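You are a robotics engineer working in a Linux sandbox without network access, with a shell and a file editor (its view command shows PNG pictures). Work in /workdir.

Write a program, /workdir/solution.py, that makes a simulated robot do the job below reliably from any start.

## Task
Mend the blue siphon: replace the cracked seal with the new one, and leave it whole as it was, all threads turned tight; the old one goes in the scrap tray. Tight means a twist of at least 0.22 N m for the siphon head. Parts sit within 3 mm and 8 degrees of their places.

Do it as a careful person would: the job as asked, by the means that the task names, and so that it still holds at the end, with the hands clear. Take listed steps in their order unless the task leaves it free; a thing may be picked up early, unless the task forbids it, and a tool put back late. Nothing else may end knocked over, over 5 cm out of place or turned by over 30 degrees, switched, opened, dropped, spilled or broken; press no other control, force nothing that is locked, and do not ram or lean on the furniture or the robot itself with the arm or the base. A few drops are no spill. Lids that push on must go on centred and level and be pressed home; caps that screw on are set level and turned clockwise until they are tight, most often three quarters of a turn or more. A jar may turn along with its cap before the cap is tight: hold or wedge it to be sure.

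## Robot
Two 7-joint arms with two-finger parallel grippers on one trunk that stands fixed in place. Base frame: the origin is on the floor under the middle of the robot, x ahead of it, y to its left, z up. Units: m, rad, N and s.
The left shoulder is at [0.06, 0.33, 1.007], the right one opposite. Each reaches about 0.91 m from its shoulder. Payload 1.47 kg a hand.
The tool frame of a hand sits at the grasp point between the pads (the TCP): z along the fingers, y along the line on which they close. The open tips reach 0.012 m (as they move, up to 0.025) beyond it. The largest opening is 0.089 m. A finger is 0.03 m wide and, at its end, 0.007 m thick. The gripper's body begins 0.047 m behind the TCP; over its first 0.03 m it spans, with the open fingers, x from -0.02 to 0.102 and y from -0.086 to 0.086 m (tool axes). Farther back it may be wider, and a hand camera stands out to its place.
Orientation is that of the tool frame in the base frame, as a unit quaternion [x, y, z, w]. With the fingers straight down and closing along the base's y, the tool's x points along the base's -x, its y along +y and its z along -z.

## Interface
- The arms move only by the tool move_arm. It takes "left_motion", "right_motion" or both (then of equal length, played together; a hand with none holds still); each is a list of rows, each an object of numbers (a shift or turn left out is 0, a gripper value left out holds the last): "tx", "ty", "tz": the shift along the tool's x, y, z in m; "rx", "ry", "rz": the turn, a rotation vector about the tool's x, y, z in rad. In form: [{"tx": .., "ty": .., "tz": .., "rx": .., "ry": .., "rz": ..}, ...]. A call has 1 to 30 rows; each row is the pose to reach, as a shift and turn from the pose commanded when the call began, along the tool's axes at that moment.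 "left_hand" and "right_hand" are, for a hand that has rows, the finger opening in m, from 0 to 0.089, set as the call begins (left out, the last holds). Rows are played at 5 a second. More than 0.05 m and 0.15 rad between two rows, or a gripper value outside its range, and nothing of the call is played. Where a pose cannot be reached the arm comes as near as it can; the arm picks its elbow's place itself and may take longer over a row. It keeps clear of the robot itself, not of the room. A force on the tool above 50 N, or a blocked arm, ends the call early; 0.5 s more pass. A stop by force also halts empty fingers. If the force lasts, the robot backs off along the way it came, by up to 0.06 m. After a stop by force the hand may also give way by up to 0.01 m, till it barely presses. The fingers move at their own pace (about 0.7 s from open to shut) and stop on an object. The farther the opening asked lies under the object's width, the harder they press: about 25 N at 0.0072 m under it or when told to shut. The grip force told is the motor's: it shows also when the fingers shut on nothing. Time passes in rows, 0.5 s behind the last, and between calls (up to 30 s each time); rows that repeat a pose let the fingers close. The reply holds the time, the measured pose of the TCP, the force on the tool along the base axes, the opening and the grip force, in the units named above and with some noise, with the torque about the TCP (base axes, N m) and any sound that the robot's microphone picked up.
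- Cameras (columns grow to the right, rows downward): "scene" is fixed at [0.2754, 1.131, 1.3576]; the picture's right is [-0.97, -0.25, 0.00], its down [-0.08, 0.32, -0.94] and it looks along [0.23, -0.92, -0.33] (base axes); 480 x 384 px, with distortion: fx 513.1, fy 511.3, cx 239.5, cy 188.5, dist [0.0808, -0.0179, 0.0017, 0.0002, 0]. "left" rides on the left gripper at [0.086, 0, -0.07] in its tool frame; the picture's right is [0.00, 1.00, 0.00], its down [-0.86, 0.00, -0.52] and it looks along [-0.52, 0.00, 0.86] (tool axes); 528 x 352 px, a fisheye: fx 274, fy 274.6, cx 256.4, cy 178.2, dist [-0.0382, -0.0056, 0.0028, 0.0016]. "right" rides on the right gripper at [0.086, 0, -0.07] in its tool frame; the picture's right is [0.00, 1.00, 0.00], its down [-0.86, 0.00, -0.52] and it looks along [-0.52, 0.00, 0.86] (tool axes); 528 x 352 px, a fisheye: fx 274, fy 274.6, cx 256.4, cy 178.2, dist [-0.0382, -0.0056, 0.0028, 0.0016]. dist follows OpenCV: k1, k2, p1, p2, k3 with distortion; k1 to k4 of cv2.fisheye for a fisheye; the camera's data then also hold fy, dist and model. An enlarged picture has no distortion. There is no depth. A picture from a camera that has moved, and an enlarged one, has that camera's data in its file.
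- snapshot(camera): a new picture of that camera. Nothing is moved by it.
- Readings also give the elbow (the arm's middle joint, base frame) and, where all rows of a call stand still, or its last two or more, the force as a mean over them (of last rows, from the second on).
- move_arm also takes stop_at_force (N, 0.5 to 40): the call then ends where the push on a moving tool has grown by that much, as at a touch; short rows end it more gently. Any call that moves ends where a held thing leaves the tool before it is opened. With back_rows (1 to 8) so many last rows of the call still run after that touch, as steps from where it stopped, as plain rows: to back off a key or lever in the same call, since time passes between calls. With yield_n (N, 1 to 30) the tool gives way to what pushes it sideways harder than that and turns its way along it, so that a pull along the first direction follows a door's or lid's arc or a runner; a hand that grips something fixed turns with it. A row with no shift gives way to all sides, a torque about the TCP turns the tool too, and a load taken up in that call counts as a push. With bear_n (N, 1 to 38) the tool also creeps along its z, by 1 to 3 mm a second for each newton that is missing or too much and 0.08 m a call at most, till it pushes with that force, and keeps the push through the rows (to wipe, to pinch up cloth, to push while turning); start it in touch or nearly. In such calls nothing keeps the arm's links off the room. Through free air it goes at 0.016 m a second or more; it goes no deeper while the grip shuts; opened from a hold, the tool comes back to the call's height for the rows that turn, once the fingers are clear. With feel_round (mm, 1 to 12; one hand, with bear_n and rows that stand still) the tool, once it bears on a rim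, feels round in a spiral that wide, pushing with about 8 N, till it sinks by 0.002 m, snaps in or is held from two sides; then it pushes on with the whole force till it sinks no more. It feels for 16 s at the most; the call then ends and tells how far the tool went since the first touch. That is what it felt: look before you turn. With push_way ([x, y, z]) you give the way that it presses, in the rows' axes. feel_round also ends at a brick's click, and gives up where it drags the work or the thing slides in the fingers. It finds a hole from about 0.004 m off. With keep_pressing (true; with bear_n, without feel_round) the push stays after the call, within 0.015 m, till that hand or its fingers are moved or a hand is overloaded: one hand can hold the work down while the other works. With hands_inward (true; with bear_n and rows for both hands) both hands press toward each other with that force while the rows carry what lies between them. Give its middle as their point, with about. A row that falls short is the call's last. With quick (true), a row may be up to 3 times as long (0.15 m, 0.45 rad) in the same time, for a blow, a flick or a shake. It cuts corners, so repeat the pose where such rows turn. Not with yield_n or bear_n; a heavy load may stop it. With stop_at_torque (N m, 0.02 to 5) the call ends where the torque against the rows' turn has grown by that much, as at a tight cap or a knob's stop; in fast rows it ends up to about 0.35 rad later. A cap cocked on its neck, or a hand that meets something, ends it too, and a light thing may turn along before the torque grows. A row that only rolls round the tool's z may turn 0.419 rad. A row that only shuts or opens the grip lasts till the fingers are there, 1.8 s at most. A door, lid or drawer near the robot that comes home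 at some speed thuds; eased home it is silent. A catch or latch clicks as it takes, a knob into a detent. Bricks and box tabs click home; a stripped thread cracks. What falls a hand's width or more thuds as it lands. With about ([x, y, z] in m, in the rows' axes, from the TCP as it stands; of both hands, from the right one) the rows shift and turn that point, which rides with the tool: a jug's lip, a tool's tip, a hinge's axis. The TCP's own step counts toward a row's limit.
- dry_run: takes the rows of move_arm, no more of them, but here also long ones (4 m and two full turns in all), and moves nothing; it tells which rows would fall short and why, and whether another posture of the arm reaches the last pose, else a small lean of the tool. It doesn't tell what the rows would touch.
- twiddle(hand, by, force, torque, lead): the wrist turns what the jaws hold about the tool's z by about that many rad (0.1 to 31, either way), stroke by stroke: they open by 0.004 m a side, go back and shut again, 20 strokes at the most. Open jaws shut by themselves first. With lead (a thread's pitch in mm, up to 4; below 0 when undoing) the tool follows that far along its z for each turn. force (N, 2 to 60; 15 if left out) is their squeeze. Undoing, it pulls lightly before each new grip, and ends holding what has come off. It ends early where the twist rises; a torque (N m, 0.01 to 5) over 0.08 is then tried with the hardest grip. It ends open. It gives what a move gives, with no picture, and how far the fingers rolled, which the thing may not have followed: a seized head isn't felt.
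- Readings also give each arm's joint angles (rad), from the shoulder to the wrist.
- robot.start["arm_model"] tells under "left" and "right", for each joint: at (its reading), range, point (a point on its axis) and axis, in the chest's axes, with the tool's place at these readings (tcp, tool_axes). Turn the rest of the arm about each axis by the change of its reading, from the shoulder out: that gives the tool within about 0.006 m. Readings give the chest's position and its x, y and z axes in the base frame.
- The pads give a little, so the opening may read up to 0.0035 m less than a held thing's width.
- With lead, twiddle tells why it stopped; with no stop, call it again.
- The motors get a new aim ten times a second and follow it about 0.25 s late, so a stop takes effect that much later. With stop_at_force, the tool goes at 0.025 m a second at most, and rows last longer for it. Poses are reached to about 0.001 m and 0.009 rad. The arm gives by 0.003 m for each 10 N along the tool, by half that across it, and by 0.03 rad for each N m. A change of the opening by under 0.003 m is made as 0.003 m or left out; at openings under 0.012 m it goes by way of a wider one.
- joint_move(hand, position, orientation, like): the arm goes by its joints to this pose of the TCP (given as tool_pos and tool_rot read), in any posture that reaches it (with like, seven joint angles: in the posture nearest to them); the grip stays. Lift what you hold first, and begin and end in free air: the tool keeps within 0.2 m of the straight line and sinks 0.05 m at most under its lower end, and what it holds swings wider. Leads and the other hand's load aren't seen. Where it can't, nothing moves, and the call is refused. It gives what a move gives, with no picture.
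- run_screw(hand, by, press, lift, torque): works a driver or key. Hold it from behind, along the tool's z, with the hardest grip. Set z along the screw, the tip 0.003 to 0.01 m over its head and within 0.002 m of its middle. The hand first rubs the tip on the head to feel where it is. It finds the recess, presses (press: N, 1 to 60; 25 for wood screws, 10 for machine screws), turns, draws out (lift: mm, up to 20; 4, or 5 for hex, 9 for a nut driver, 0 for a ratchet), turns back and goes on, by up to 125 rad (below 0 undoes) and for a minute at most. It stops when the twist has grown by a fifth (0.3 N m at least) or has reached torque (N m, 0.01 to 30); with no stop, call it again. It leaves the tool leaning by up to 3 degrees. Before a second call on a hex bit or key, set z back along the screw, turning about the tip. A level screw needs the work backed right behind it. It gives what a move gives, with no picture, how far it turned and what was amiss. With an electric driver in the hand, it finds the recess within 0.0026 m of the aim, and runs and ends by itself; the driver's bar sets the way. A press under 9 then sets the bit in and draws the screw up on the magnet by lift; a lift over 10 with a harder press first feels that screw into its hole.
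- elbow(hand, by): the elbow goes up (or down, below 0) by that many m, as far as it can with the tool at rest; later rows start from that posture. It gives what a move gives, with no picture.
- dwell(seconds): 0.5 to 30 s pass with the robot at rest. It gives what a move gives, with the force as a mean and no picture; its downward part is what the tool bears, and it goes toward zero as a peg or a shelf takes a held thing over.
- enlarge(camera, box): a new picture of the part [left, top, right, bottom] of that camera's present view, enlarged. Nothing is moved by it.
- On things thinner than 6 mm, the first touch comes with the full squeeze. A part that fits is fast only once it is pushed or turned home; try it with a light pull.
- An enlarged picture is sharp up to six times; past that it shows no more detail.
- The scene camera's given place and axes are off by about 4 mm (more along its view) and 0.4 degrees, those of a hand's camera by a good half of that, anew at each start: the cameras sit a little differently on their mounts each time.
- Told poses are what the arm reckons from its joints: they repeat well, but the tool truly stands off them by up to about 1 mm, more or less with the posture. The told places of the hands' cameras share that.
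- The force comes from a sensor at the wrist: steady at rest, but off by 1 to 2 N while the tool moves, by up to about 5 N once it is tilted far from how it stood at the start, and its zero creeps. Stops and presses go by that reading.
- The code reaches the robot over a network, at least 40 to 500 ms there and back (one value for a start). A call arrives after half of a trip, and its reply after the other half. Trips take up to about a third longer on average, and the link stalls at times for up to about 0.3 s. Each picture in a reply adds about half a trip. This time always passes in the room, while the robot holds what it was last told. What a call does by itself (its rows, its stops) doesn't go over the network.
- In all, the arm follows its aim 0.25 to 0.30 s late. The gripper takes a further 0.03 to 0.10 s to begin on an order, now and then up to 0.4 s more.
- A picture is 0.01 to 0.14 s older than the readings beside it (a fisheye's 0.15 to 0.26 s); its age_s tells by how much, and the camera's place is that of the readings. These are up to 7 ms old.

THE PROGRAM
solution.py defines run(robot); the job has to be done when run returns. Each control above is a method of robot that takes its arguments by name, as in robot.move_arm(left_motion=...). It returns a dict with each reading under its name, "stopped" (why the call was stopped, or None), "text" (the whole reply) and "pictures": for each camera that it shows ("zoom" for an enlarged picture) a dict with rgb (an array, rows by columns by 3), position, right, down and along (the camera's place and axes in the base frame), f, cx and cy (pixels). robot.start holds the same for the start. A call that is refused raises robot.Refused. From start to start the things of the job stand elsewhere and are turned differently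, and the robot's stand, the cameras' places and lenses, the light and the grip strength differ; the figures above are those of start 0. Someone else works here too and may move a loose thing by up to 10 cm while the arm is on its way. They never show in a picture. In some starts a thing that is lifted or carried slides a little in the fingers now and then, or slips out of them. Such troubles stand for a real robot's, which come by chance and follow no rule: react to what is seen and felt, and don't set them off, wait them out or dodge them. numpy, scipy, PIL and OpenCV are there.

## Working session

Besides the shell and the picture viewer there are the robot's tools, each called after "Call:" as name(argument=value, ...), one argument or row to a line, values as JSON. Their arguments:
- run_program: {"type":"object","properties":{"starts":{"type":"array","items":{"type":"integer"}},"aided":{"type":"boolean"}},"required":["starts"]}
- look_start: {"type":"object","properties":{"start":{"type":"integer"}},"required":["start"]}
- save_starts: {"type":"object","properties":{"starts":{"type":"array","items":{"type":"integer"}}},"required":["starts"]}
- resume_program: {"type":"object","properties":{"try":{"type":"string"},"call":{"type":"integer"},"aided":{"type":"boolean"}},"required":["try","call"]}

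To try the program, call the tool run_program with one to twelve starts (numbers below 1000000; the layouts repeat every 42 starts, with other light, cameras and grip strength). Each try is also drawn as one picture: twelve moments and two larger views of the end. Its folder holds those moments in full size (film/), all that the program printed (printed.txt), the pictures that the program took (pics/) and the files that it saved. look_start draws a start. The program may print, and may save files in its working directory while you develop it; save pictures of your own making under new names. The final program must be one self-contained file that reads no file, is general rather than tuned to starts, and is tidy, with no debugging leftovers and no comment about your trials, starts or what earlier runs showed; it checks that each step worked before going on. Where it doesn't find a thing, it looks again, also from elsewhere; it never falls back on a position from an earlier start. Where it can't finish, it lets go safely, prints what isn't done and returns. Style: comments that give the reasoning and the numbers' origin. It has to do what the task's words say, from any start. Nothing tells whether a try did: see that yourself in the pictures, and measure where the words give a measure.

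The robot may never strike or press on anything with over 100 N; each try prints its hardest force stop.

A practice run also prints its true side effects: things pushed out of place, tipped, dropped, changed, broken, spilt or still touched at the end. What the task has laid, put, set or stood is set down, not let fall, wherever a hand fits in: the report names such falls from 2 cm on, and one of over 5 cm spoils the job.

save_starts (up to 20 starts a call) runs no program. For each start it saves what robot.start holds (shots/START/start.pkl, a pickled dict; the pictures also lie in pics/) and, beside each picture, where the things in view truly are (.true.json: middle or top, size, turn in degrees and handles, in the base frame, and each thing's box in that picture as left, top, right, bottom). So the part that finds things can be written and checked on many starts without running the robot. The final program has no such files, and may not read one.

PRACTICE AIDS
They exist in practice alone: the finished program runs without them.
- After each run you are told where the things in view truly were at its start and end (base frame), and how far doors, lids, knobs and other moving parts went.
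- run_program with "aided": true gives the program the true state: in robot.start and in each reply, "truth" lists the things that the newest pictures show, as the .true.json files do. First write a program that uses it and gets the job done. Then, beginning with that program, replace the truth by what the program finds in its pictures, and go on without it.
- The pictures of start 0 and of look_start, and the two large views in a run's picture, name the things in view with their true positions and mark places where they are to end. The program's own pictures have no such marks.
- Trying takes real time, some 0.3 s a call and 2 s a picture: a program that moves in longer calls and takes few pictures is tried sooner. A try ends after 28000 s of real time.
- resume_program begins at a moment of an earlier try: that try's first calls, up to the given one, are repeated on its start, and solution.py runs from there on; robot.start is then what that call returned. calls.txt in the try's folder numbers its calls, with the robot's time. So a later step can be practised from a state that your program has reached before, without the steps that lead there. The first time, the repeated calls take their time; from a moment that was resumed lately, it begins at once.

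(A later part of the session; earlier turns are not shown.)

```bash
cd /workdir; sed -n 1,480p src/p5_job.py
```

```text
# ---------------------------------------------------------------------------------------------------------
# The work place: where things are, and how the hands get about among them
# ---------------------------------------------------------------------------------------------------------
# A part is carried with the opening asked this far under its width: 16 N on metal, 6 N on rubber. Fingers
# asked to shut farther would snap after a part that slips, and shoot it away like a cherry stone.
PINCH = 0.003
CLAMP = 0.01            # the full force, for turning the head and holding the flask against that
HOVER = 0.04            # the hand stops this far above a grip or a set-down
BITE = 0.004            # the finger tips reach this far past a part's band: 0.002 short of what it sits in
# Where a thing lies in the tool frame when it is measured: 13 degrees off straight below the camera, which is
# as near as the picture's edge allows. A wrong height then shifts the result by under a quarter of itself.
SIGHT = np.array([0.055, 0.0, 0.065])
BLOCKED = 100           # grips are ranked by a cost; this is added where a finger may land on something


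def has_heading(part, lie):
    """Whether the part, as it lies, has to be gripped at certain yaws only."""
    return part is HEAD or abs(lie.axes[2, 2]) < np.cos(8 * DEG)


def grip_heading(part, lie):
    """The hand's yaw, up to half turns, at which the fingers close square to the part's axis.

    They go between lever and spout of a standing head. One that is upside down is gripped across those, so
    that tilting the hand lays it on its side.
    """
    if part is HEAD and not fallen(part, lie):
        return yaw_of(lie.axes)
    if part is HEAD and lie.axes[2, 2] < np.cos(155 * DEG):
        return yaw_of(lie.axes) + np.pi / 2
    return bearing(lie.axes[:, 2])


def handle(part, lie):
    """The point at which the part is gripped, and its width there: a fallen head's collar, clear of the spout."""
    if fallen(part, lie):
        return lie.place(0.01 * UP), 0.0505
    return middle(part, lie), part.width


def endwise(axis):
    """Whether the fingers close along a part whose axis in the tool frame is this."""
    return abs(axis[1]) > 0.7


def grip_pose(part, lie, yaw, tilt, aside=0.0):
    """The pose that has the part's handle between the finger tips, so far off their middle, their corner clear."""
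    along, (band, width) = tool_axes(yaw, tilt)[:, 2], handle(part, lie)
    tips = band + BITE * along + at(aside * heading(yaw), 0.0)
    lowest = band[2] - BITE
    if not lie.upright and band[2] < TABLE + 0.1:
        lowest = floor_of(part, lie) + 0.001
    tips[2] = max(tips[2], lowest + 0.015 * abs(np.sin(tilt)))      # a finger is 0.03 wide
    return Pose(tips - tip_length(width) * along, yaw, tilt)


class Bench:
    def __init__(self, robot):
        self.robot = robot
        self.arms = [Arm(robot, "left"), Arm(robot, "right")]
        self.lies = {}              # by thing; a part in a hand has none
        self.stack = [NECK, OLD_SEAL, VALVE, HEAD]      # what is home in the flask, from the bottom up
        self.dish = None
        self.bare = None            # the cells of FIELD where nothing stands
        self.board = None
        self.clutter = {}           # by small part on the table: columns for what was last seen right next to it
        self.failed_grips = []      # place and yaw of each

    @property
    def flask(self):
        return self.lies[NECK].foot[:2]

    def survey(self):
        """Find flask, tray and new seal roughly: in the first pictures, else in more from other places."""
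        views = [View(picture) for picture in self.robot.start["pictures"].values()]
        for x, y in ((None, None), (0.42, 0.3), (0.33, 0.36), (0.52, 0.22)):
            if x:
                views = [View(self.robot.snapshot(camera="scene")["pictures"]["scene"])]
                for arm in self.arms:
                    pos = np.array([x, y * arm.sign, 1.22])
                    arm.go(arm.within_reach(Pose(pos, arm.wound(pos, bearing([0.7 - x, -y * arm.sign])), 0.0)))
                    views.append(arm.snapshot())
            flask = spot_flask(views)
            if flask is None:
                continue
            self.bare = bare_table(views, flask)
            tray, self.dish = spot_tray(views, self.bare), spot_new_seal(views, self.bare)
            if tray is not None and self.dish is not None:
                self.board = spot_board(self.bare)
                self.lies = {thing: resting(thing, flask, thing.seat) for thing in self.stack}
                self.lies[TRAY] = resting(TRAY, tray, TABLE)
                self.lies[NEW_SEAL] = resting(NEW_SEAL, self.dish, LINER, dish_yaw(views, self.dish))
                return
        raise Unfinished("the siphon, the new seal or the scrap tray is nowhere to be seen")

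    def support(self, point):
        """What a part at this point is on."""
        if point[2] > TABLE + 0.1:
            return "flask"
        if apart(point, self.lies[TRAY].foot) < 0.05:
            return "tray"
        return "dish" if apart(point, self.dish) < 0.04 else "table"

    def on_table(self, xy, margin):
        """Whether the place is on the table, and in front of the board, which has drawings of all the parts."""
        near = np.linalg.norm(FIELD - xy, axis=-1) < margin
        return (near & (inland(self.bare) > 0) & (FIELD[..., 0] < self.board)).any()

    def columns(self, *skipped):
        """What the hands have to keep clear of."""
        # Other people's things, such as a grate, may lie anywhere on the table; they are up to 0.025 high.
        things = [("table", Column(np.zeros(2), 2.0, 0.0, TABLE)),
                  ("others", Column(np.zeros(2), 2.0, 0.0, TABLE + 0.025)),
                  ("tray", Column(self.lies[TRAY].foot[:2], TRAY.radius, TABLE, TABLE + TRAY.top)),
                  ("dish", Column(self.dish, 0.061, TABLE, TABLE + 0.012))]
        things += [("flask", Column(self.flask, radius, TABLE, TABLE + top))
                   for radius, top in ((0.044, 0.1), (0.033, 0.117), (0.022, 0.178))]
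        for part in (HEAD, VALVE, OLD_SEAL, NEW_SEAL):
            if part in self.lies:
                lie = self.lies[part]
                heights = lie.place(part.corners())[:, 2]
                things.append((part, Column(middle(part, lie)[:2], part.radius, heights.min(), heights.max())))
                if part is HEAD:        # the dome, the lever and the spout
                    things += [(part, Column(lie.place([x, 0, 0.05])[:2], 0.012 if x else 0.025,
                                             heights.min() + 0.02 * lie.upright, heights.max()))
                               for x in (0.0, -0.05, -0.033, 0.033, 0.05)]
        return [column for name, column in things if name not in skipped]

    # Getting about ---------------------------------------------------------------------------------------

    def cross(self, arm, goal):
        """Go to a pose: straight if the way is clear, else up, across and down, no higher than needed."""
        balls, columns, start = arm.balls(), self.columns(), arm.pose
        # A load goes up and down straight, clear of whatever stands round its place.
        for level in (max if arm.load else min)(start.pos[2], goal.pos[2]) + np.arange(0, 0.4, 0.01):
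            # Turning a hand that is tilted far would flip its wrist over, so it tilts only at the ends.
            corners = [arm.within_reach(Pose(at(end.pos, max(level, end.pos[2])), end.yaw, min(end.tilt, 20 * DEG)))
                       for end in (start, goal)]
            way = [arm.within_reach(between(*corners, share)) for share in np.linspace(0, 1, 30)]
            if clearance(way, balls, columns, self.board).min() > 0.015:
                break
        detours = [corner for corner, end in zip(corners, (start, goal))
                   if np.linalg.norm(corner.pos - end.pos) > 0.004 or corner.tilt < end.tilt]
        for leg in detours + [goal]:
            stopped = arm.go(leg, step=0.025 if arm.load else 0.04)
            if stopped:
                return stopped
        return None

    def travel(self, arm, goal):
        """Arrive at a pose with room left in the joints."""
        start = arm.pose
        stopped = self.cross(arm, goal)
        if stopped == FELL_SHORT or arm.twisted:
            for pose in (arm.pose, start, self.rest_pose(arm)) * 2:
                # At this height a load that sinks by 0.05 in the swing still passes over the siphon.
                if not self.cross(arm, arm.within_reach(Pose(at(pose.pos, 1.13), pose.yaw, 0.0))):
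                    with suppress(self.robot.Refused):
                        arm.untwist()
                        break
            stopped = self.cross(arm, goal)
        if stopped:
            raise Unfinished(f"the {arm.side} arm was stopped on its way: {stopped}")

    @staticmethod
    def rest_pose(arm):
        """Out of the other hand's way, with the camera toward the work."""
        pos = np.array([0.31, 0.40 * arm.sign, 1.15])
        return Pose(pos, arm.wound(pos, -55 * DEG * arm.sign), 0.0)

    def parked(self, arm):
        return apart(arm.pose.pos, self.rest_pose(arm).pos) < 0.01

    def park(self, arm):
        if not self.parked(arm):
            self.travel(arm, self.rest_pose(arm))

    def other(self, arm):
        return self.arms[arm is self.arms[0]]

    def stances(self, arm, part, lie, tilt, yaws=None):
        """Pairs of cost and pose, the best first, with which this arm can hold the part as it lies."""
        band = middle(part, lie)
        if yaws is None:
            yaws = np.arange(*arm.yaw_range(band), 10 * DEG)
        if not len(yaws):
            return []
        touched = [part, self.support(band), "table", "others"] + self.stack * (self.support(band) == "flask")
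        near, asides = [], [0.0]
        if part in self.clutter and lie is self.lies.get(part):
            # What was seen next to the part is more exact than the round columns for the square tray and dish.
            near = self.clutter[part]
            touched += ["tray", "dish"] * bool(near)
            # If it has rolled against something, it has to be taken with the edges of the wide fingers; but
            # not with one that the tilt lifts by more than 0.0025.
            asides += [aside for aside in (0.006, -0.006, 0.011, -0.011) if aside * tilt < 0.0025]
        yaws, asides = np.array(list(product(yaws, asides))).T
        poses = [grip_pose(part, lie, yaw, tilt, aside) for yaw, aside in zip(yaws, asides)]
        body = clearance(poses, hand_balls(part.gape, tips=False), self.columns(part, "others"), self.board)
        # The tips, open and shut, may come closer than the body: they go down by feel.
        fingers = np.vstack([hand_balls(part.gape), hand_balls(part.width)])
        tips = clearance(poses, fingers, near + self.columns(*touched), self.board)
        slack = np.array([min(arm.slack(pose), arm.slack(raised(pose, HOVER))) for pose in poses])
        # A centimetre less room or reach than is comfortable weighs as much as a whole turn of the wrist.
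        cost = (100 * np.maximum(0.03 - np.minimum(body, tips), 0) + 100 * np.maximum(0.02 - slack, 0)
                + np.abs(yaws - arm.pose.yaw) / (2 * np.pi) + 500 * np.abs(asides))
        # After all others come grips whose tips may land on something, and then those that have failed here.
        cost += (tips < 0) * (BLOCKED - 10000 * tips)
        for xy, yaw in self.failed_grips:
            cost += 2 * BLOCKED * (apart(xy, band) < 0.01) * (np.abs(np.sin(yaws - yaw)) < 0.3)
        return [(cost[i], poses[i]) for i in np.argsort(cost) if body[i] > 0.003 and slack[i] > 0.006]

    # Measuring -------------------------------------------------------------------------------------------

    def look_poses(self, arm, point, yaw, radius):
        """The poses that have the point on the line of SIGHT, from as near as there is room, yaw's first."""
        balls, columns = arm.balls(), self.columns()
        yaws = sorted(arm.yaws_like(point, yaw, 10 * DEG, 15 * DEG), key=lambda y: abs(y - yaw))
        best = []
        # A tilted hand reaches farther. At SIGHT itself, the picture's edge lies 0.045 from the point.
        for tilt, distance in product((0, 13, 26, 39), (1.0, 1.4, 1.8, 2.2)):
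            sight = CAMERA + distance * max(1.0, radius / 0.045) * (SIGHT - CAMERA)
            poses = [Pose(point - tool_axes(y, tilt * DEG) @ sight, y, tilt * DEG) for y in yaws]
            gaps = clearance(poses, balls, columns, self.board)
            poses = [pose for pose, gap in zip(poses, gaps) if gap > 0.012 and arm.slack(pose) > 0.006]
            best = max(best, poses, key=len)
            if len(best) > 4:
                break
        return best

    def look(self, arm, thing, guess, pose):
        """From this pose: the view, and the thing's lie in it or None."""
        self.travel(arm, pose)
        view = arm.close_up(guess.place(thing.top * UP), 0.075 if thing is HEAD else thing.radius + 0.025)
        lie = recognise(view, thing, guess, 0.035 if thing is HEAD else 0.025)
        # The drawings on the board pass for tipped parts.
        drawn = lie and not lie.upright and middle(thing, lie)[0] > self.board - 0.01
        return view, None if drawn else lie

    def calibrate(self, arm, thing, guess, poses):
        """Find how far the camera is off its told place, from two sides of a thing of known height."""
        pair = max(((a, b) for a in poses for b in poses),
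                   key=lambda pair: abs(wrap(pair[0].yaw - pair[1].yaw)) - 0.1 * abs(pair[1].yaw - poses[0].yaw)
                   - 0.05 * abs(pair[0].yaw - arm.pose.yaw))
        axes, feet = [], []
        for pose in pair:
            lie = self.look(arm, thing, guess, pose)[1]
            if lie is None or not lie.upright:
                return
            axes.append(arm.axes)
            feet.append(lie.foot)
        # The error turns with the hand while the thing stays: feet[i] + axes[i] @ error is the same twice.
        error = np.linalg.solve(np.vstack([(axes[0] - axes[1])[:2], axes[0][2] + axes[1][2]]),
                                np.r_[(feet[1] - feet[0])[:2], 2 * guess.foot[2] - feet[0][2] - feet[1][2]])
        if np.linalg.norm(error) < 0.012:           # any more, and the thing was moved in between
            arm.camera_error = error

    def note_clutter(self, view, thing, lie):
        self.clutter.pop(thing, None)
        if thing in (VALVE, OLD_SEAL, NEW_SEAL) and floor_of(thing, lie) < TABLE + 0.001:
            table = FIELD[inland(self.bare) > 0.016]        # beyond its edge, it is the floor that shows
            self.clutter[thing] = [Column(xy, 0.003, TABLE, TABLE + TRAY.top) for xy in clutter(view, thing, lie)
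                                   if np.linalg.norm(table - xy, axis=-1).min() < CELL]

    def measure(self, arm, thing, guess, yaw):
        """The thing's lie, if it is near the guess, else None."""
        for _ in range(4):
            poses = self.look_poses(arm, guess.place(thing.top * UP), yaw, thing.radius)
            if not poses:
                return None
            view, lie = self.look(arm, thing, guess, poses[0])
            if guess.upright and not (lie and lie.upright):
                # Glare or a shadow's edge can spoil one view, so a second one from the side decides.
                side = min(poses, key=lambda pose: abs(abs(pose.yaw - poses[0].yaw) - np.pi / 2))
                second = self.look(arm, thing, guess, side)
                view, lie = second if second[1] else (view, lie)
            if lie is None:
                return None
            # A fallen head's size tells its height to 0.004; the grip had better be too deep than too shallow.
            floor = max(floor_of(thing, lie) - 0.004, TABLE) if fallen(thing, lie) else floor_of(thing, guess)
            lie = levelled(view, thing, lie, floor)
            self.note_clutter(view, thing, lie)
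            centred = apart(middle(thing, lie), middle(thing, guess)) < 0.008
            if arm.camera_error is None and lie.upright and len(poses) > 4:
                self.calibrate(arm, thing, lie, self.look_poses(arm, lie.place(thing.top * UP), yaw, thing.radius))
            elif centred:
                break
            guess = lie
        return lie

    def scan(self, arm, thing, xy, floor, yaw):
        """The likeliest lies of the thing, up to three, that a wide look around xy shows."""
        point = at(xy, floor + thing.top)
        poses = self.look_poses(arm, point, yaw, 0.1)
        if not poses:
            return []
        self.travel(arm, poses[0])
        view = arm.close_up(point, 0.13 + thing.radius)
        rests = [[resting(thing, xy, floor, yaw * DEG) for yaw in thing.yaws]]
        rests += [all_round(thing, xy, floor, lean, roll) for lean, roll in thing.rests if lean >= 90]
        fits = [fit for lies in rests for fit in match(view, shape_of(thing, lies[0]), lies, 0.12, count=3)]
        found = []
        for score, lie in sorted(fits, key=lambda fit: -fit[0]):
            xy = middle(thing, lie)[:2]
            if (score > 0.4 and self.on_table(xy, 0.02) and all(apart(xy, other.foot) > 0.025 for other in found)
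                    and not wrong_paint(view, thing, lie)):
                if floor < TABLE + 0.1 and thing.rests:     # the table's paint round it tells what it lies on
                    ring = at(xy + (thing.radius + 0.009) * heading(np.arange(0, 360, 10) * DEG).T, TABLE)
                    floor = TABLE if view.share("table", ring[None]).mean() > 0.25 else LINER
                found.append(resting(thing, xy, floor))
        return found[:3]

    def guesses(self, arm, thing, yaw):
        """Where to look for a thing: at its place, around that from two sides, then all over the table."""
        last = self.lies[thing]
        yield last
        xy, floor = middle(thing, last)[:2], floor_of(thing, last)
        fields = [(xy, floor, 0.0), (xy, floor, np.pi)]
        if thing is not NECK:
            fields += [(xy, TABLE, 0.0), (xy, TABLE, np.pi)] * bool(floor > TABLE + 0.1)
            grid = sorted(square(xy, 0.54, 0.18).reshape(-1, 2), key=lambda centre: apart(centre, xy))
            fields += [(centre, TABLE, 0.0) for centre in grid[1:]]
        for centre, floor, turn in fields:
            if self.on_table(centre, 0.09):
                yield from self.scan(arm, thing, centre, floor, arm.wound(at(centre, 0), yaw + turn))

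    def find(self, arm, thing, yaw=None):
        """Bring the thing's lie up to date, also where it has been moved or has fallen."""
        yaw = arm.pose.yaw if yaw is None else yaw
        for guess in self.guesses(arm, thing, yaw):
            lie = self.measure(arm, thing, guess, yaw)
            if lie is not None:
                self.lies[thing] = lie
                if thing is NEW_SEAL and abs(lie.foot[2] - LINER) < 0.001 and self.support(lie.foot) == "table":
                    self.dish = lie.foot[:2]        # the dish has been moved with the seal in it
                return lie
        raise Unfinished(f"the {thing.name} is nowhere to be seen")

    def shift_flask(self, by):
        for thing in self.stack:
            self.lies[thing] = self.lies[thing].shifted(at(by, 0.0))

    def find_flask(self, arm, yaw=None):
        """Follow the flask by the uppermost thing that is home in it. Each keeps its own place in its play."""
        while True:
            thing = self.stack[-1]
            before = self.lies[thing]
            lie = self.find(arm, thing, yaw)
            if lie.upright and abs(lie.foot[2] - before.foot[2]) < 0.001:
                self.shift_flask(lie.foot - before.foot)
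                self.lies[thing] = lie
                return
            self.stack.pop()

    def free_spots(self, arm, part):
        """Pairs of cost and place, the best first, where this arm can set the part down with room all round."""
        room = cv2.distanceTransform(self.bare.astype(np.uint8), cv2.DIST_L2, 5) * CELL
        for column in self.columns("table", "others"):
            room = np.minimum(room, np.linalg.norm(FIELD - column.xy, axis=-1) - column.radius)
        # Room counts up to what the open fingers take. A part that slips may bounce and roll, so the way to the
        # table's edge counts too, and so does lying beyond 0.62, up to where a hand reaches at any tilt that
        # righting takes. Among equals the shorter way from the flask wins.
        far = np.linalg.norm(FIELD - arm.shoulder[:2], axis=-1)
        score = (np.minimum(room, part.gape / 2 + 0.045) + 0.3 * np.minimum(inland(self.bare), 0.2)
                 - 0.4 * np.maximum(far - 0.62, 0) - 0.1 * np.linalg.norm(FIELD - self.flask, axis=-1))
        score[room < part.gape / 2 + 0.015] = -1
        while score.max() > -1:
            xy, best = peak(score, FIELD)
            score[np.linalg.norm(FIELD - xy, axis=-1) < 0.025] = -1
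            yield -100 * best, xy


# ---------------------------------------------------------------------------------------------------------
# The job
# ---------------------------------------------------------------------------------------------------------
Plan = namedtuple("Plan", "cost part goal arm pose")        # pose: with which the arm takes the part


def righting_tilt(axis):
    """The hand's tilt at which a part stands upright whose axis in the tool frame is this."""
    return np.arctan2(axis[0], -axis[2])


def table_tilt(part, axis):
    """The nearest to that at which the camera (below -25 degrees) and the wrist (over 55) stay off the table."""
    tilt = 0.0 if endwise(axis) else righting_tilt(axis)
    # A head that is let go with more than 25 degrees of lean may topple and roll far. It is laid on its side.
    if part is HEAD and not -50 * DEG < tilt < 80 * DEG:
        tilt -= np.sign(tilt) * 93 * DEG
    return np.clip(tilt, -25 * DEG, 55 * DEG)


class Job(Bench):
    def __init__(self, robot):
        super().__init__(robot)
        self.turner = self.holder = None
        self.holding = False        # the holder is at the flask
        self.first_yaw = None       # of the head, as it was found
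        self.undone = 0.0           # how far the head is turned back from tight
        self.tight = False          # the head is back on, and tight
        self.cleared = []           # parts that have been moved out of another's way

    # Taking ----------------------------------------------------------------------------------------------

    @staticmethod
    def grip_yaws(arm, part, lie):
        """The yaws at which the part can be gripped: square to its axis, and askew in case room or reach is tight."""
        if part is not HEAD:
            return arm.yaws_like(lie.foot, grip_heading(part, lie), 10 * DEG, 12 * DEG) if not lie.upright else None
        # The lever stays between the fingers up to 18 degrees off.
        skews = np.array([0] if fallen(part, lie) else [0, -15, 15]) * DEG
        return np.concatenate([arm.yaws_like(lie.foot, grip_heading(part, lie) + skew, np.pi, 12 * DEG)
                               for skew in skews])

    def plans(self, part, goal):
        """The ways to take the part so that it can be set down at its goal."""
        lie = self.lies[part]
        target = {"flask": resting(part, self.flask, part.seat), "tray": resting(part, self.lies[TRAY].foot, LINER)}
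        tilts = (0, 4, -4, 8, -8, 12, -12, 16, -16, 24, 32) if lie.upright else (0, 12, -12, 20, -20, 25, -25, 35, 50)
        plans = []
        for arm in self.arms:
            for tilt in np.array(tilts) * DEG:
                ends = self.stances(arm, part, target[goal], tilt)[:1] if goal in target else [(0.0, None)]
                for cost, pose in self.stances(arm, part, lie, tilt, self.grip_yaws(arm, part, lie)) * len(ends):
                    cost += ends[0][0] + abs(tilt) / (4 * DEG) + 1.5 * self.parked(arm)
                    axis = tool_axes(pose.yaw, tilt).T @ lie.axes[:, 2]
                    if part is HEAD:
                        cost += 3 * abs(np.sin(pose.yaw - grip_heading(part, lie)))
                    if endwise(axis):       # this only gets it away from something that it has rolled against
                        cost += 70
                    elif goal == "table":   # any lean that the hand can't take out may topple the part again
                        cost += (abs(righting_tilt(axis) - table_tilt(part, axis)) + abs(axis[1])) / (2 * DEG)
                    plans.append(Plan(cost, part, goal, arm, pose))
        return plans

    def best_plan(self, part, goal):
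        """What to take next, and how, to get the part toward its goal."""
        # Only what stands upright is gripped truly enough to go into the flask.
        if goal == "flask" and not self.lies[part].upright:
            goal = "table"
        # If no grip serves the goal, the part is set aside first, where there is more room.
        plans = self.plans(part, goal) or self.plans(part, "table")
        # Rather than land on another part with a finger, the hand takes that one away.
        if all(plan.cost > BLOCKED for plan in plans):
            for other in (HEAD, VALVE, NEW_SEAL):
                if (other not in [part] + self.stack + self.cleared
                        and apart(middle(other, self.lies[other]), middle(part, self.lies[part])) < 0.1):
                    plans += [plan._replace(cost=plan.cost + BLOCKED) for plan in self.plans(other, "table")]
        if not plans:
            raise Unfinished(f"neither hand has the reach and the room to move the {part.name}")
        return min(plans, key=lambda plan: plan.cost)

    def hover(self, arm, pose, least):
        """The lowest place over the pose at which the hand is clear of everything. From there it goes by feel."""
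        poses = [arm.within_reach(raised(pose, height)) for height in np.arange(least, 0.16, 0.01)]
        gaps = clearance(poses, arm.balls(), self.columns(), self.board)
        return next((above for above, gap in zip(poses, gaps) if gap > 0.01), poses[-1])

    def close_on(self, arm, part, pose, squeeze):
        """From above, go down round the part and grip it. Where that fails, go back up."""
        hover, lie = arm.pose, self.lies[part]
        # A part that lies askew between the fingers may stay so, or be pushed square. Where they stop at more
        # than either width, they have caught something else with it.
        span = np.ptp(lie.place(part.corners()) @ arm.axes[:, 1])
        width = span if endwise(arm.axes.T @ lie.axes[:, 2]) else handle(part, lie)[1]
        widest = width + 0.005 if part is HEAD else max(width, span) + 0.002
        # A stop at force takes effect 0.25 s late, so the rows are short.
        if not (arm.go(raised(pose, HOVER / 2), step=0.005, stop_at_force=6)
                or arm.go(pose, step=0.005, stop_at_force=6)):
            arm.fingers(width - squeeze)
            if not arm.gripping:
                arm.fingers(arm.opening - PINCH)
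            if arm.gripping and width - 0.005 < arm.width < widest:
                return True
            arm.fingers(part.gape)
        self.failed_grips.append((middle(part, lie), pose.yaw))
        arm.go(hover, step=0.01)
        return False

    def take(self, arm, part, pose):
```

```bash
cd /workdir; sed -n 480,970p src/p5_job.py
```

```text
    def take(self, arm, part, pose):
        """Measure the part and lift it, with about this pose. False if it isn't as it was thought to be."""
        self.park(self.other(arm))
        if arm.opening != part.gape:
            arm.fingers(part.gape)
        for again in (False, True):
            before = self.lies[part]
            if part in self.stack:
                self.find_flask(arm, pose.yaw)
            elif self.check(arm, part, pose.yaw):
                return False
            lie = self.lies[part]
            turn = wrap(2 * (grip_heading(part, lie) - grip_heading(part, before))) / 2 * has_heading(part, lie)
            moved = apart(middle(part, lie), middle(part, before))
            if moved > (0.003 if again else 0.02) or lie.upright != before.upright or abs(turn) > 10 * DEG:
                return False
            aside = (pose.pos - grip_pose(part, before, pose.yaw, pose.tilt).pos)[:2] @ heading(pose.yaw)
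            pose = grip_pose(part, lie, pose.yaw + turn, pose.tilt, aside)
            self.travel(arm, self.hover(arm, pose, HOVER + (0.02 if part is HEAD else 0.0)))
            # It may have been moved while the hand was on its way. If it doesn't show here, but is measured at
            # the same place again, then it was glare that hid it.
            if again or self.still_there(arm, part):
                break
        if not self.close_on(arm, part, pose, PINCH):
            return False
        self.lift(arm, part)
        return True

    def still_there(self, arm, part):
        lie = self.lies[part]
        view = arm.close_up(middle(part, lie), part.radius + 0.03)
        score, seen = match(view, shape_of(part, lie), [lie], 0.015)[0]
        return score > 0.4 and apart(seen.foot, lie.foot) < 0.006

    def lift(self, arm, part):
        """Draw the gripped part straight up, slowly for as long as it is inside another."""
        arm.hold(part, self.lies.pop(part))
        if part in self.stack:
            self.stack.remove(part)
        start = arm.pose
        arm.go(raised(start, 0.012), step=0.003, free=False)
        arm.go(raised(start, HOVER + 0.005), step=0.01)

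    def recover(self):
        """After a slip: get the hands clear, and find out where and how the part has come to lie."""
        arm = next(arm for arm in self.arms if arm.load)
        part, xy = arm.load, middle(arm.load, arm.carried())[:2]
        arm.load = None
        arm.go(arm.within_reach(raised(arm.pose, 0.05)), step=0.01)
        arm.fingers(part.gape)
        floor = {"table": TABLE}.get(self.support(at(xy, TABLE)), LINER)
        if apart(xy, self.flask) < 0.03:
            floor = part.seat + (LOOSE if part is HEAD else 0.0)
        self.lies[part] = resting(part, xy, floor)
        self.let_flask_go()
        try:
            self.check(arm, part)
        except Unfinished:          # the other hand sees the table's other end, and all of it from another side
            self.park(arm)
            self.check(self.other(arm), part)

    # Setting down ----------------------------------------------------------------------------------------

    @staticmethod
    def set_pose(arm, xy, floor, yaw, tilt):
        """The pose that has the load's band over xy and its lowest corner on the floor."""
        axes = tool_axes(yaw, tilt)
        lie = Lie(axes @ arm.grip.foot, axes @ arm.grip.axes)
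        return Pose(at(xy[:2] - middle(arm.load, lie)[:2], floor - floor_of(arm.load, lie)), yaw, tilt)

    def lower(self, arm, pose):
        """Lower the load until it touches. Returns how far above the pose that was; NaN if it never did."""
        # The head's foot has to pass over the valve, which stands 0.036 above it.
        self.travel(arm, raised(pose, HOVER + (0.025 if arm.load is HEAD else 0.0)))
        stopped = (arm.go(raised(pose, 0.025), step=0.005, stop_at_force=4)
                   or arm.go(raised(pose, 0.011), step=0.003, stop_at_force=4)
                   or arm.go(raised(pose, -0.011), step=0.001, free=False, stop_at_force=3))
        return np.nan if stopped in (None, FELL_SHORT) else arm.pos[2] - pose.pos[2]

    def insert(self, arm, yaw, tilt):
        """Bring the loaded seal or valve home. Where that fails, draw it back and return False.

        The fits have about a millimetre of play, and camera and arm are off by as much. Feeling round in touch
        would rock the flask along. So the part is lifted and tried again, each time where the opening most
        likely is, given where that was seen and where the part has been stopped so far.
        """
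        part, opening = arm.load, self.lies[self.stack[-1]].foot[:2]
        pose = self.set_pose(arm, opening, part.seat, yaw, tilt)
        short = self.lower(arm, pose)
        offsets = square((0, 0), 0.004, 0.0001)
        chance = np.exp(-np.linalg.norm(offsets, axis=-1) / 0.0008)
        for _ in range(24):
            missed = arm.carried().foot[:2] - opening
            if not part.is_on_edge(short):
                break
            chance *= 1 - 0.95 * np.exp(-(np.linalg.norm(offsets - missed, axis=-1) / 0.001)**4)
            # The blur stands for the 0.0004 by which the arm strays from its aim.
            aim = pose._replace(pos=pose.pos + at(peak(cv2.GaussianBlur(chance, (0, 0), 4), offsets)[0], 0.0))
            arm.go(raised(aim, short + 0.003))
            arm.go(raised(aim, -0.006), step=0.001, free=False, stop_at_force=3)
            short = arm.pos[2] - pose.pos[2]
        if part.is_home(short):
            return True
        arm.go(raised(arm.pose, HOVER), step=0.005)
        return False

    def let_go(self, arm, floor):
        part, lie = arm.load, arm.carried()
        arm.load = None
        self.lies[part] = resting(part, middle(part, lie), floor, yaw_of(lie.axes))
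        # A seal springs back by 0.003; this opening frees it and still fits into the tray.
        arm.fingers(part.gape if part is HEAD else arm.width + 0.014)
        # The fingers draw back along themselves: after righting the head, they stand under lever and spout.
        way = -(HOVER + (0.02 if part is HEAD else 0.0)) * arm.axes[:, 2]
        arm.go(arm.within_reach(arm.pose._replace(pos=arm.pose.pos + way)), step=0.01)

    def next_grip_cost(self, part, xy, axes):
        """What it will cost to go on with a part that is let go over xy with these axes."""
        if axes[2, 2] < np.cos(20 * DEG):
            # It will lie again, and has to be taken by a hand that is tilted as far as it goes toward its foot.
            toward = bearing(axes[:, 2])
            lie = resting(part, xy, TABLE, toward, 90 * DEG, 90 * DEG)
            stances = [stance for arm in self.arms for stance in
                       self.stances(arm, part, lie, -25 * DEG, arm.yaws_like(lie.foot, toward + np.pi, 2 * np.pi))]
        elif part is HEAD:
            stances = self.head_stances(resting(part, xy, TABLE, yaw_of(axes)))
        else:
            return 0.0
        return min([10.0] + [cost for cost, pose in stances])

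    def set_down_place(self, arm, tilt):
        """The place on the table and the hand's yaw that suit setting the load down now and taking it later."""
        part, least, place = arm.load, np.inf, None
        for base, xy in self.free_spots(arm, part):
            if base > least:
                break
            yaws = None
            if tilt > 30 * DEG:
                # Slantwise, since fingers in line with the forearm flip the wrist over; and the wrist, which is
                # then low and 0.2 behind the fingers, stays away from the flask.
                slants = np.mean(arm.yaw_range(at(xy, TABLE))) + np.array([-90, -75, -60, 60, 75, 90]) * DEG
                yaws = [yaw for yaw in slants if apart(xy + 0.2 * heading(yaw), self.flask) > 0.15]
            for cost, pose in self.stances(arm, part, resting(part, xy, TABLE), tilt, yaws):
                if base + cost < least:
                    cost += self.next_grip_cost(part, xy, tool_axes(pose.yaw, tilt) @ arm.grip.axes)
                if base + cost < least:
                    least, place = base + cost, (xy, pose.yaw)
        if place is None:
            raise Unfinished(f"there is no free spot on the table for the {part.name}")
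        return place

    def set_aside(self, arm):
        """Stand the load on the table, as nearly upright as the hand can turn it."""
        tilt = table_tilt(arm.load, arm.grip.axes[:, 2])
        for _ in range(3):
            xy, yaw = self.set_down_place(arm, tilt)
            if np.isfinite(self.lower(arm, self.set_pose(arm, xy, TABLE, yaw, tilt))):
                return self.let_go(arm, TABLE)
            self.bare &= np.linalg.norm(FIELD - xy, axis=-1) > 0.03        # there is no table under it
            arm.go(raised(arm.pose, HOVER), step=0.01)
        raise Unfinished(f"the {arm.load.name} could not be set down")

    def put_in_tray(self, arm):
        tilt = arm.pose.tilt
        xy = self.find(arm, TRAY).foot
        stances = self.stances(arm, arm.load, resting(arm.load, xy, LINER), tilt)
        if stances and np.isfinite(self.lower(arm, self.set_pose(arm, xy, LINER, stances[0][1].yaw, tilt))):
            self.let_go(arm, LINER)
            self.find(arm, TRAY)        # it may have been moved while the hand was on its way
        else:
            self.set_aside(arm)

    def seating_yaw(self, arm, tilt):
        """The hand's yaw at which to bring its load home in the flask; None if it has no room or reach there."""
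        seat, stances = resting(arm.load, self.flask, arm.load.seat), []
        if arm.load is NEW_SEAL:
            # The flask stands square to its head's first turn, and the seal came square to its dish.
            first = self.first_yaw + SNAG / 2 + arm.skew(tilt)
            stances = self.stances(arm, arm.load, seat, tilt, arm.yaws_like(seat.foot, first, SNAG))
        stances = stances or self.stances(arm, arm.load, seat, tilt)
        return stances[0][1].yaw if stances else None

    def put_in_flask(self, arm):
        part, tilt = arm.load, righting_tilt(arm.grip.axes[:, 2])
        yaw = self.seating_yaw(arm, tilt)
        if yaw is not None:
            self.find_flask(arm, yaw)
            yaw = self.seating_yaw(arm, tilt)
        if yaw is not None and self.is_next(part) and self.insert(arm, yaw, tilt):
            self.let_go(arm, part.seat)
        else:
            self.set_aside(arm)

    def is_next(self, part):
        """Whether the flask holds just what belongs under this part."""
        return self.stack + [part] == MENDED[:len(self.stack) + 1]

    def rests_on(self, part):
        return self.support(middle(part, self.lies[part]))

    def check(self, arm, part, yaw=None):
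        """Look at a loose part. True if it turns out to be home in the flask."""
        lie = self.find(arm, part, yaw)
        # Upright and within its play of the opening's middle, a seal or valve can only be in that opening.
        if (part is not HEAD and self.is_next(part) and lie.upright and self.rests_on(part) == "flask"
                and apart(lie.foot, self.lies[self.stack[-1]].foot) < 0.003):
            self.stack.append(part)
        return part in self.stack

    def move(self, part, goal):
        """One try at bringing a loose part to its goal: "table", "tray" or "flask"."""
        plan = self.best_plan(part, goal)
        if self.take(plan.arm, plan.part, plan.pose):
            {"table": self.set_aside, "tray": self.put_in_tray, "flask": self.put_in_flask}[plan.goal](plan.arm)
            self.check(plan.arm, plan.part)
            if plan.part is not part:
                self.cleared.append(plan.part)
                self.check(plan.arm, part)

    # Holding the flask -----------------------------------------------------------------------------------

    def neck_pose(self, yaw, back=0.0):
        # 0.003 short of the axis, the camera under the hand stays 0.005 off the flask's body.
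        return Pose(at(self.flask - (0.003 + back) * heading(yaw), NECK_GRIP), yaw, -90 * DEG)

    def holding_yaw(self):
        """The bearing along which the holder reaches for the neck: from its own side, clear of the rest."""
        holder = self.holder
        straight = bearing(at(self.flask, 0) - holder.shoulder)
        columns, options = self.columns("flask", "table", "others", *self.stack), []
        for swing in np.arange(30, 91, 5) * DEG:
            yaw = holder.wound(at(self.flask, 0), straight - holder.sign * swing)
            way = [self.neck_pose(yaw, back) for back in np.arange(0, 0.13, 0.02)]
            gap = clearance(way, hand_balls(0.075), columns, self.board).min()
            if gap > 0 and holder.slack(way[0]) > 0.01:
                options.append((100 * max(0.015 - gap, 0) + 100 * max(0.05 - holder.slack(way[0]), 0)
                                + abs(swing - 55 * DEG) + 3 * max(abs(wrap(yaw)) - 75 * DEG, 0), yaw))
        if not options:
            raise Unfinished("there is no way to the flask's neck for the holding hand")
        return min(options)[1]

    def hold_flask(self, look_yaw=None):
        """The holder grips the neck; the turner's camera guides it and then measures the held flask."""
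        holder = self.holder
        self.park(holder)
        self.find_flask(self.turner, look_yaw)
        for _ in range(3):
            yaw, before = self.holding_yaw(), self.flask
            self.holding = True
            stopped = (holder.go(raised(self.neck_pose(yaw, 0.2), 0.08), opening=0.075)
                       or holder.go(self.neck_pose(yaw, 0.09)))
            self.find_flask(self.turner, look_yaw)
            if not (stopped or apart(before, self.flask) > 0.02 or holder.go(self.neck_pose(yaw, 0.07))
                    or holder.go(self.neck_pose(yaw), step=0.005, stop_at_force=5)):
                holder.fingers(NECK_WIDTH - CLAMP)
                if abs(holder.width - NECK_WIDTH) < 0.005:
                    self.find_flask(self.turner, look_yaw)
                    return
            self.let_flask_go()
            self.find_flask(self.turner, look_yaw)
        raise Unfinished("the flask's neck could not be gripped")

    def let_flask_go(self):
        if not self.holding:
            return
        holder, start = self.holder, self.holder.pose
        self.holding = False
        holder.fingers(0.075)
        back = at(-heading(start.yaw), 0.0)
        holder.go(start._replace(pos=start.pos + 0.09 * back), step=0.02)
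        holder.go(raised(start._replace(pos=start.pos + 0.2 * back), 0.08))
        holder.go(self.rest_pose(holder))

    # The thread ------------------------------------------------------------------------------------------

    def turn_head(self, turn):
        """Note that the head has turned, anticlockwise above 0, and followed its thread."""
        lie = self.lies[HEAD]
        self.undone += turn
        self.lies[HEAD] = resting(HEAD, lie.foot, HEAD.seat + LOOSE * np.clip(self.undone / THREAD, 0, 1),
                                  yaw_of(lie.axes) + turn)

    def grip_head(self, which):
        """Grip the head on the flask, at the lowest (0) or the highest (-1) yaw that suits."""
        turner = self.turner
        for _ in range(3):
            lie = self.lies[HEAD]
            pose = grip_pose(HEAD, lie, turner.yaws_like(lie.foot, yaw_of(lie.axes), np.pi, 12 * DEG)[which], 0.0)
            turner.go(raised(pose, 0.06)._replace(yaw=turner.pose.yaw))
            turner.go(raised(pose, 0.06))
            if self.close_on(turner, HEAD, pose, CLAMP):
                return
            self.find_flask(turner)
        raise Unfinished("the head could not be gripped")

    def stroke(self, turn, **options):
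        """Turn the gripped head, following the thread. Returns why the stroke stopped early, or None."""
        turner, start = self.turner, self.turner.pose
        rise = LOOSE * (np.clip((self.undone + turn) / THREAD, 0, 1) - np.clip(self.undone / THREAD, 0, 1))
        stopped = turner.go(Pose(start.pos + rise * UP, start.yaw + turn, 0.0), free=False, **options)
        self.turn_head(turner.pose.yaw - start.yaw)
        return stopped

    def leave_head(self):
        self.turner.fingers(HEAD.gape)
        self.turner.go(raised(self.turner.pose, 0.06), step=0.02)

    def watch_head(self):
        """See by the lever how far the head has really turned: while it is tight, it may slip in the fingers."""
        lie = self.lies[HEAD]
        slip, share = head_turn(self.turner.close_up(lie.place(HEAD.top * UP), 0.07), HEAD.face, lie)
        if share > 0.3:
            self.turn_head(slip)

    def take_head_off(self):
        turner = self.turner
        self.park(self.holder)
        turner.fingers(HEAD.gape)
        self.hold_flask()
        if self.first_yaw is None:
            self.first_yaw = yaw_of(self.lies[HEAD].axes)
        high = turner.yaw_range(at(self.flask, 0), 12 * DEG)[1]
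        for _ in range(14):         # a stroke is half a turn or more, so this is twice the thread
            self.grip_head(0)
            self.stroke(min(high - turner.pose.yaw, max(THREAD + 45 * DEG - self.undone, 60 * DEG)))
            if self.undone > THREAD + 20 * DEG:
                # A light pull shows whether the thread has let go.
                seated = turner.pose
                if not turner.go(raised(seated, 0.005), step=0.001, free=False, stop_at_force=4):
                    turner.go(seated, step=0.002, free=False, stop_at_force=4)
                    break
                turner.go(seated, free=False)
            self.leave_head()
            self.watch_head()
        else:
            raise Unfinished("the head doesn't come off")
        self.let_flask_go()
        turner.fingers(HEAD.width - PINCH)
        self.lift(turner, HEAD)
        self.set_aside(turner)
        self.find(turner, HEAD)

    def starting_yaw(self, skew):
        """The turner's yaw on the thread's start, if it holds the head so far askew; and whether it is right."""
        # The thread takes the head at any yaw and is tight THREAD later: so it ends turned as it was found.
        yaw = self.turner.wound(at(self.flask, 0), self.first_yaw + THREAD + skew)
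        low, high = self.turner.yaw_range(at(self.flask, 0), 12 * DEG)
        low, high = low + 15 * DEG, high - 5 * DEG      # the wrist needs room for the first 12 degrees
        return np.clip(yaw, low, high), low < yaw < high

    def head_stances(self, lie):
        """Pairs of cost and pose with which the turner can take the standing head and set it on the thread."""
        stances = []
        for cost, pose in self.stances(self.turner, HEAD, lie, 0.0, self.grip_yaws(self.turner, HEAD, lie)):
            skew = pose.yaw - yaw_of(lie.axes)
            if self.starting_yaw(skew)[1]:      # best is a square grip that has the lever in the camera's view
                stances.append((cost + 3 * abs(np.sin(skew)) + 1.5 * (np.cos(skew) < 0), pose))
        return stances

    def watch_load(self):
        """See by the lever how the head sits in the fingers by now: where it slides in them, it turns too."""
        turner = self.turner
        slip, share = head_turn(turner.snapshot(), {"red": LEVER}, turner.carried(), RISE)
        if share > 0.6:         # a lever that points away from the camera is mostly hidden, and gives less
            turner.grip = Lie(turner.grip.foot, turner.grip.axes @ Rotation.from_rotvec(slip * UP).as_matrix())

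    def set_head_on(self):
        """Fetch the head and set it on the thread's start. True with it there, still gripped, and the flask held."""
        turner, lie = self.turner, self.lies[HEAD]
        stances = self.head_stances(lie)
        if not (lie.upright and stances):
            self.move(HEAD, "table")
            return False
        if not self.take(turner, HEAD, min(stances, key=lambda stance: stance[0])[1]):
            return False
        self.hold_flask(self.starting_yaw(turner.skew())[0])
        self.watch_load()
        if self.is_next(HEAD):
            pose = self.set_pose(turner, self.flask, HEAD.seat + LOOSE, self.starting_yaw(turner.skew())[0], 0.0)
            short = self.lower(turner, pose)
            # The collar has a third of a millimetre of play. Metal slides on metal, and the flask is held.
            for _ in range(3):
                if not HEAD.is_on_edge(short):
                    break
                turner.press(8, feel_round=4)
                short = turner.pos[2] - pose.pos[2]
            if HEAD.is_home(short):
                lie = turner.carried()
                # The flask's place and the head's place in the fingers were equally unsure.
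                self.shift_flask((lie.foot[:2] - self.flask) / 2)
                self.lies[HEAD] = resting(HEAD, self.flask, HEAD.seat + LOOSE, yaw_of(lie.axes))
                self.stack.append(HEAD)
                self.undone, turner.load = THREAD, None
                turner.fingers(HEAD.width - CLAMP)
                return True
            turner.go(raised(turner.pose, HOVER + 0.02), step=0.005)
        self.let_flask_go()
        self.set_aside(turner)
        self.find(turner, HEAD)
        return False

    def screw_head_down(self):
        """Turn the gripped head until the wrist reads TIGHT. True if that was at the thread's end."""
        turner, twist = self.turner, 0.0
        low, first = turner.yaw_range(at(self.flask, 0), 12 * DEG)[0], turner.pose.yaw
        # The thread takes only while the head bears on it, and if it takes late, the spout ends turned.
        turner.press(5)
        turner.press(5, -12 * DEG)
        self.turn_head(turner.pose.yaw - first)
        for _ in range(40):
            if turner.pose.yaw < low + 3 * DEG:
                self.leave_head()
                self.grip_head(-1)
            # The thread runs freely up to its last 28 degrees. From there on, no step is longer than would
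            # take the twist 0.05 N m past TIGHT, so that neither the head nor the flask slips in the fingers.
            turn = max(self.undone - 35 * DEG, (TIGHT + 0.05 - twist) / STIFFNESS)
            stopped = self.stroke(-min(turn, turner.pose.yaw - low), stop_at_torque=1.5 * TIGHT - turner.twist)
            twist = 1.5 * TIGHT if "torque" in (stopped or "") else max(twist, turner.twist)
            if twist > TIGHT or self.undone < -2 * np.pi:       # a thread that took late ends up to a turn later
                break
        self.leave_head()
        self.let_flask_go()
        return twist > TIGHT and self.undone < 60 * DEG

    # The whole -------------------------------------------------------------------------------------------

    def step(self):
        """Do what comes next, going by where the parts were last seen. So a step that failed is done again."""
        askew = [part for part in (HEAD, VALVE, NEW_SEAL) if part not in self.stack and self.rests_on(part) == "flask"]
        if HEAD in self.stack:
            self.take_head_off()
        elif askew:
            self.move(askew[0], "table")
        elif OLD_SEAL in self.stack and VALVE in self.stack:
            self.move(VALVE, "table")
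        elif self.rests_on(OLD_SEAL) != "tray":
            self.move(OLD_SEAL, "tray")
        elif NEW_SEAL not in self.stack:
            self.move(NEW_SEAL, "flask")
        elif VALVE not in self.stack:
            self.move(VALVE, "flask")
        elif self.set_head_on():
            self.tight = self.screw_head_down()

    def mend(self):
        self.survey()
        self.turner, self.holder = sorted(self.arms, key=lambda arm: apart(arm.shoulder, self.flask))
        for _ in range(30):         # six steps where nothing goes wrong
            try:
                self.step()
            except Dropped:
                self.recover()
            if self.tight:
                for arm in self.arms:
                    self.park(arm)
                return
        raise Unfinished("the same step keeps failing")

    def give_up(self):
        """Set down what is in the hands, let the flask go and draw back, each as far as that still works."""
        troubles = Unfinished, Dropped, self.robot.Refused
        with suppress(*troubles):
            self.let_flask_go()
        for arm in self.arms:
            with suppress(*troubles):
                if arm.load:
                    self.set_aside(arm)
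                arm.fingers(HEAD.gape)
                if self.lies:
                    self.park(arm)

    def undone_steps(self):
        steps = {"the cracked seal into the scrap tray": OLD_SEAL in self.lies and self.rests_on(OLD_SEAL) == "tray",
                 "the new seal into the flask": NEW_SEAL in self.stack,
                 "the valve into the new seal": NEW_SEAL in self.stack and VALVE in self.stack,
                 "the head back on, tight": self.tight}
        return [step for step, done in steps.items() if not done]


def run(robot):
    job = Job(robot)
    try:
        job.mend()
    except (Unfinished, Dropped, robot.Refused) as trouble:
        print(f"Stopped: {trouble}.")
        job.give_up()
    left = job.undone_steps()
    print("Not done: " + "; ".join(left) + "." if left else "The siphon is mended.")
```

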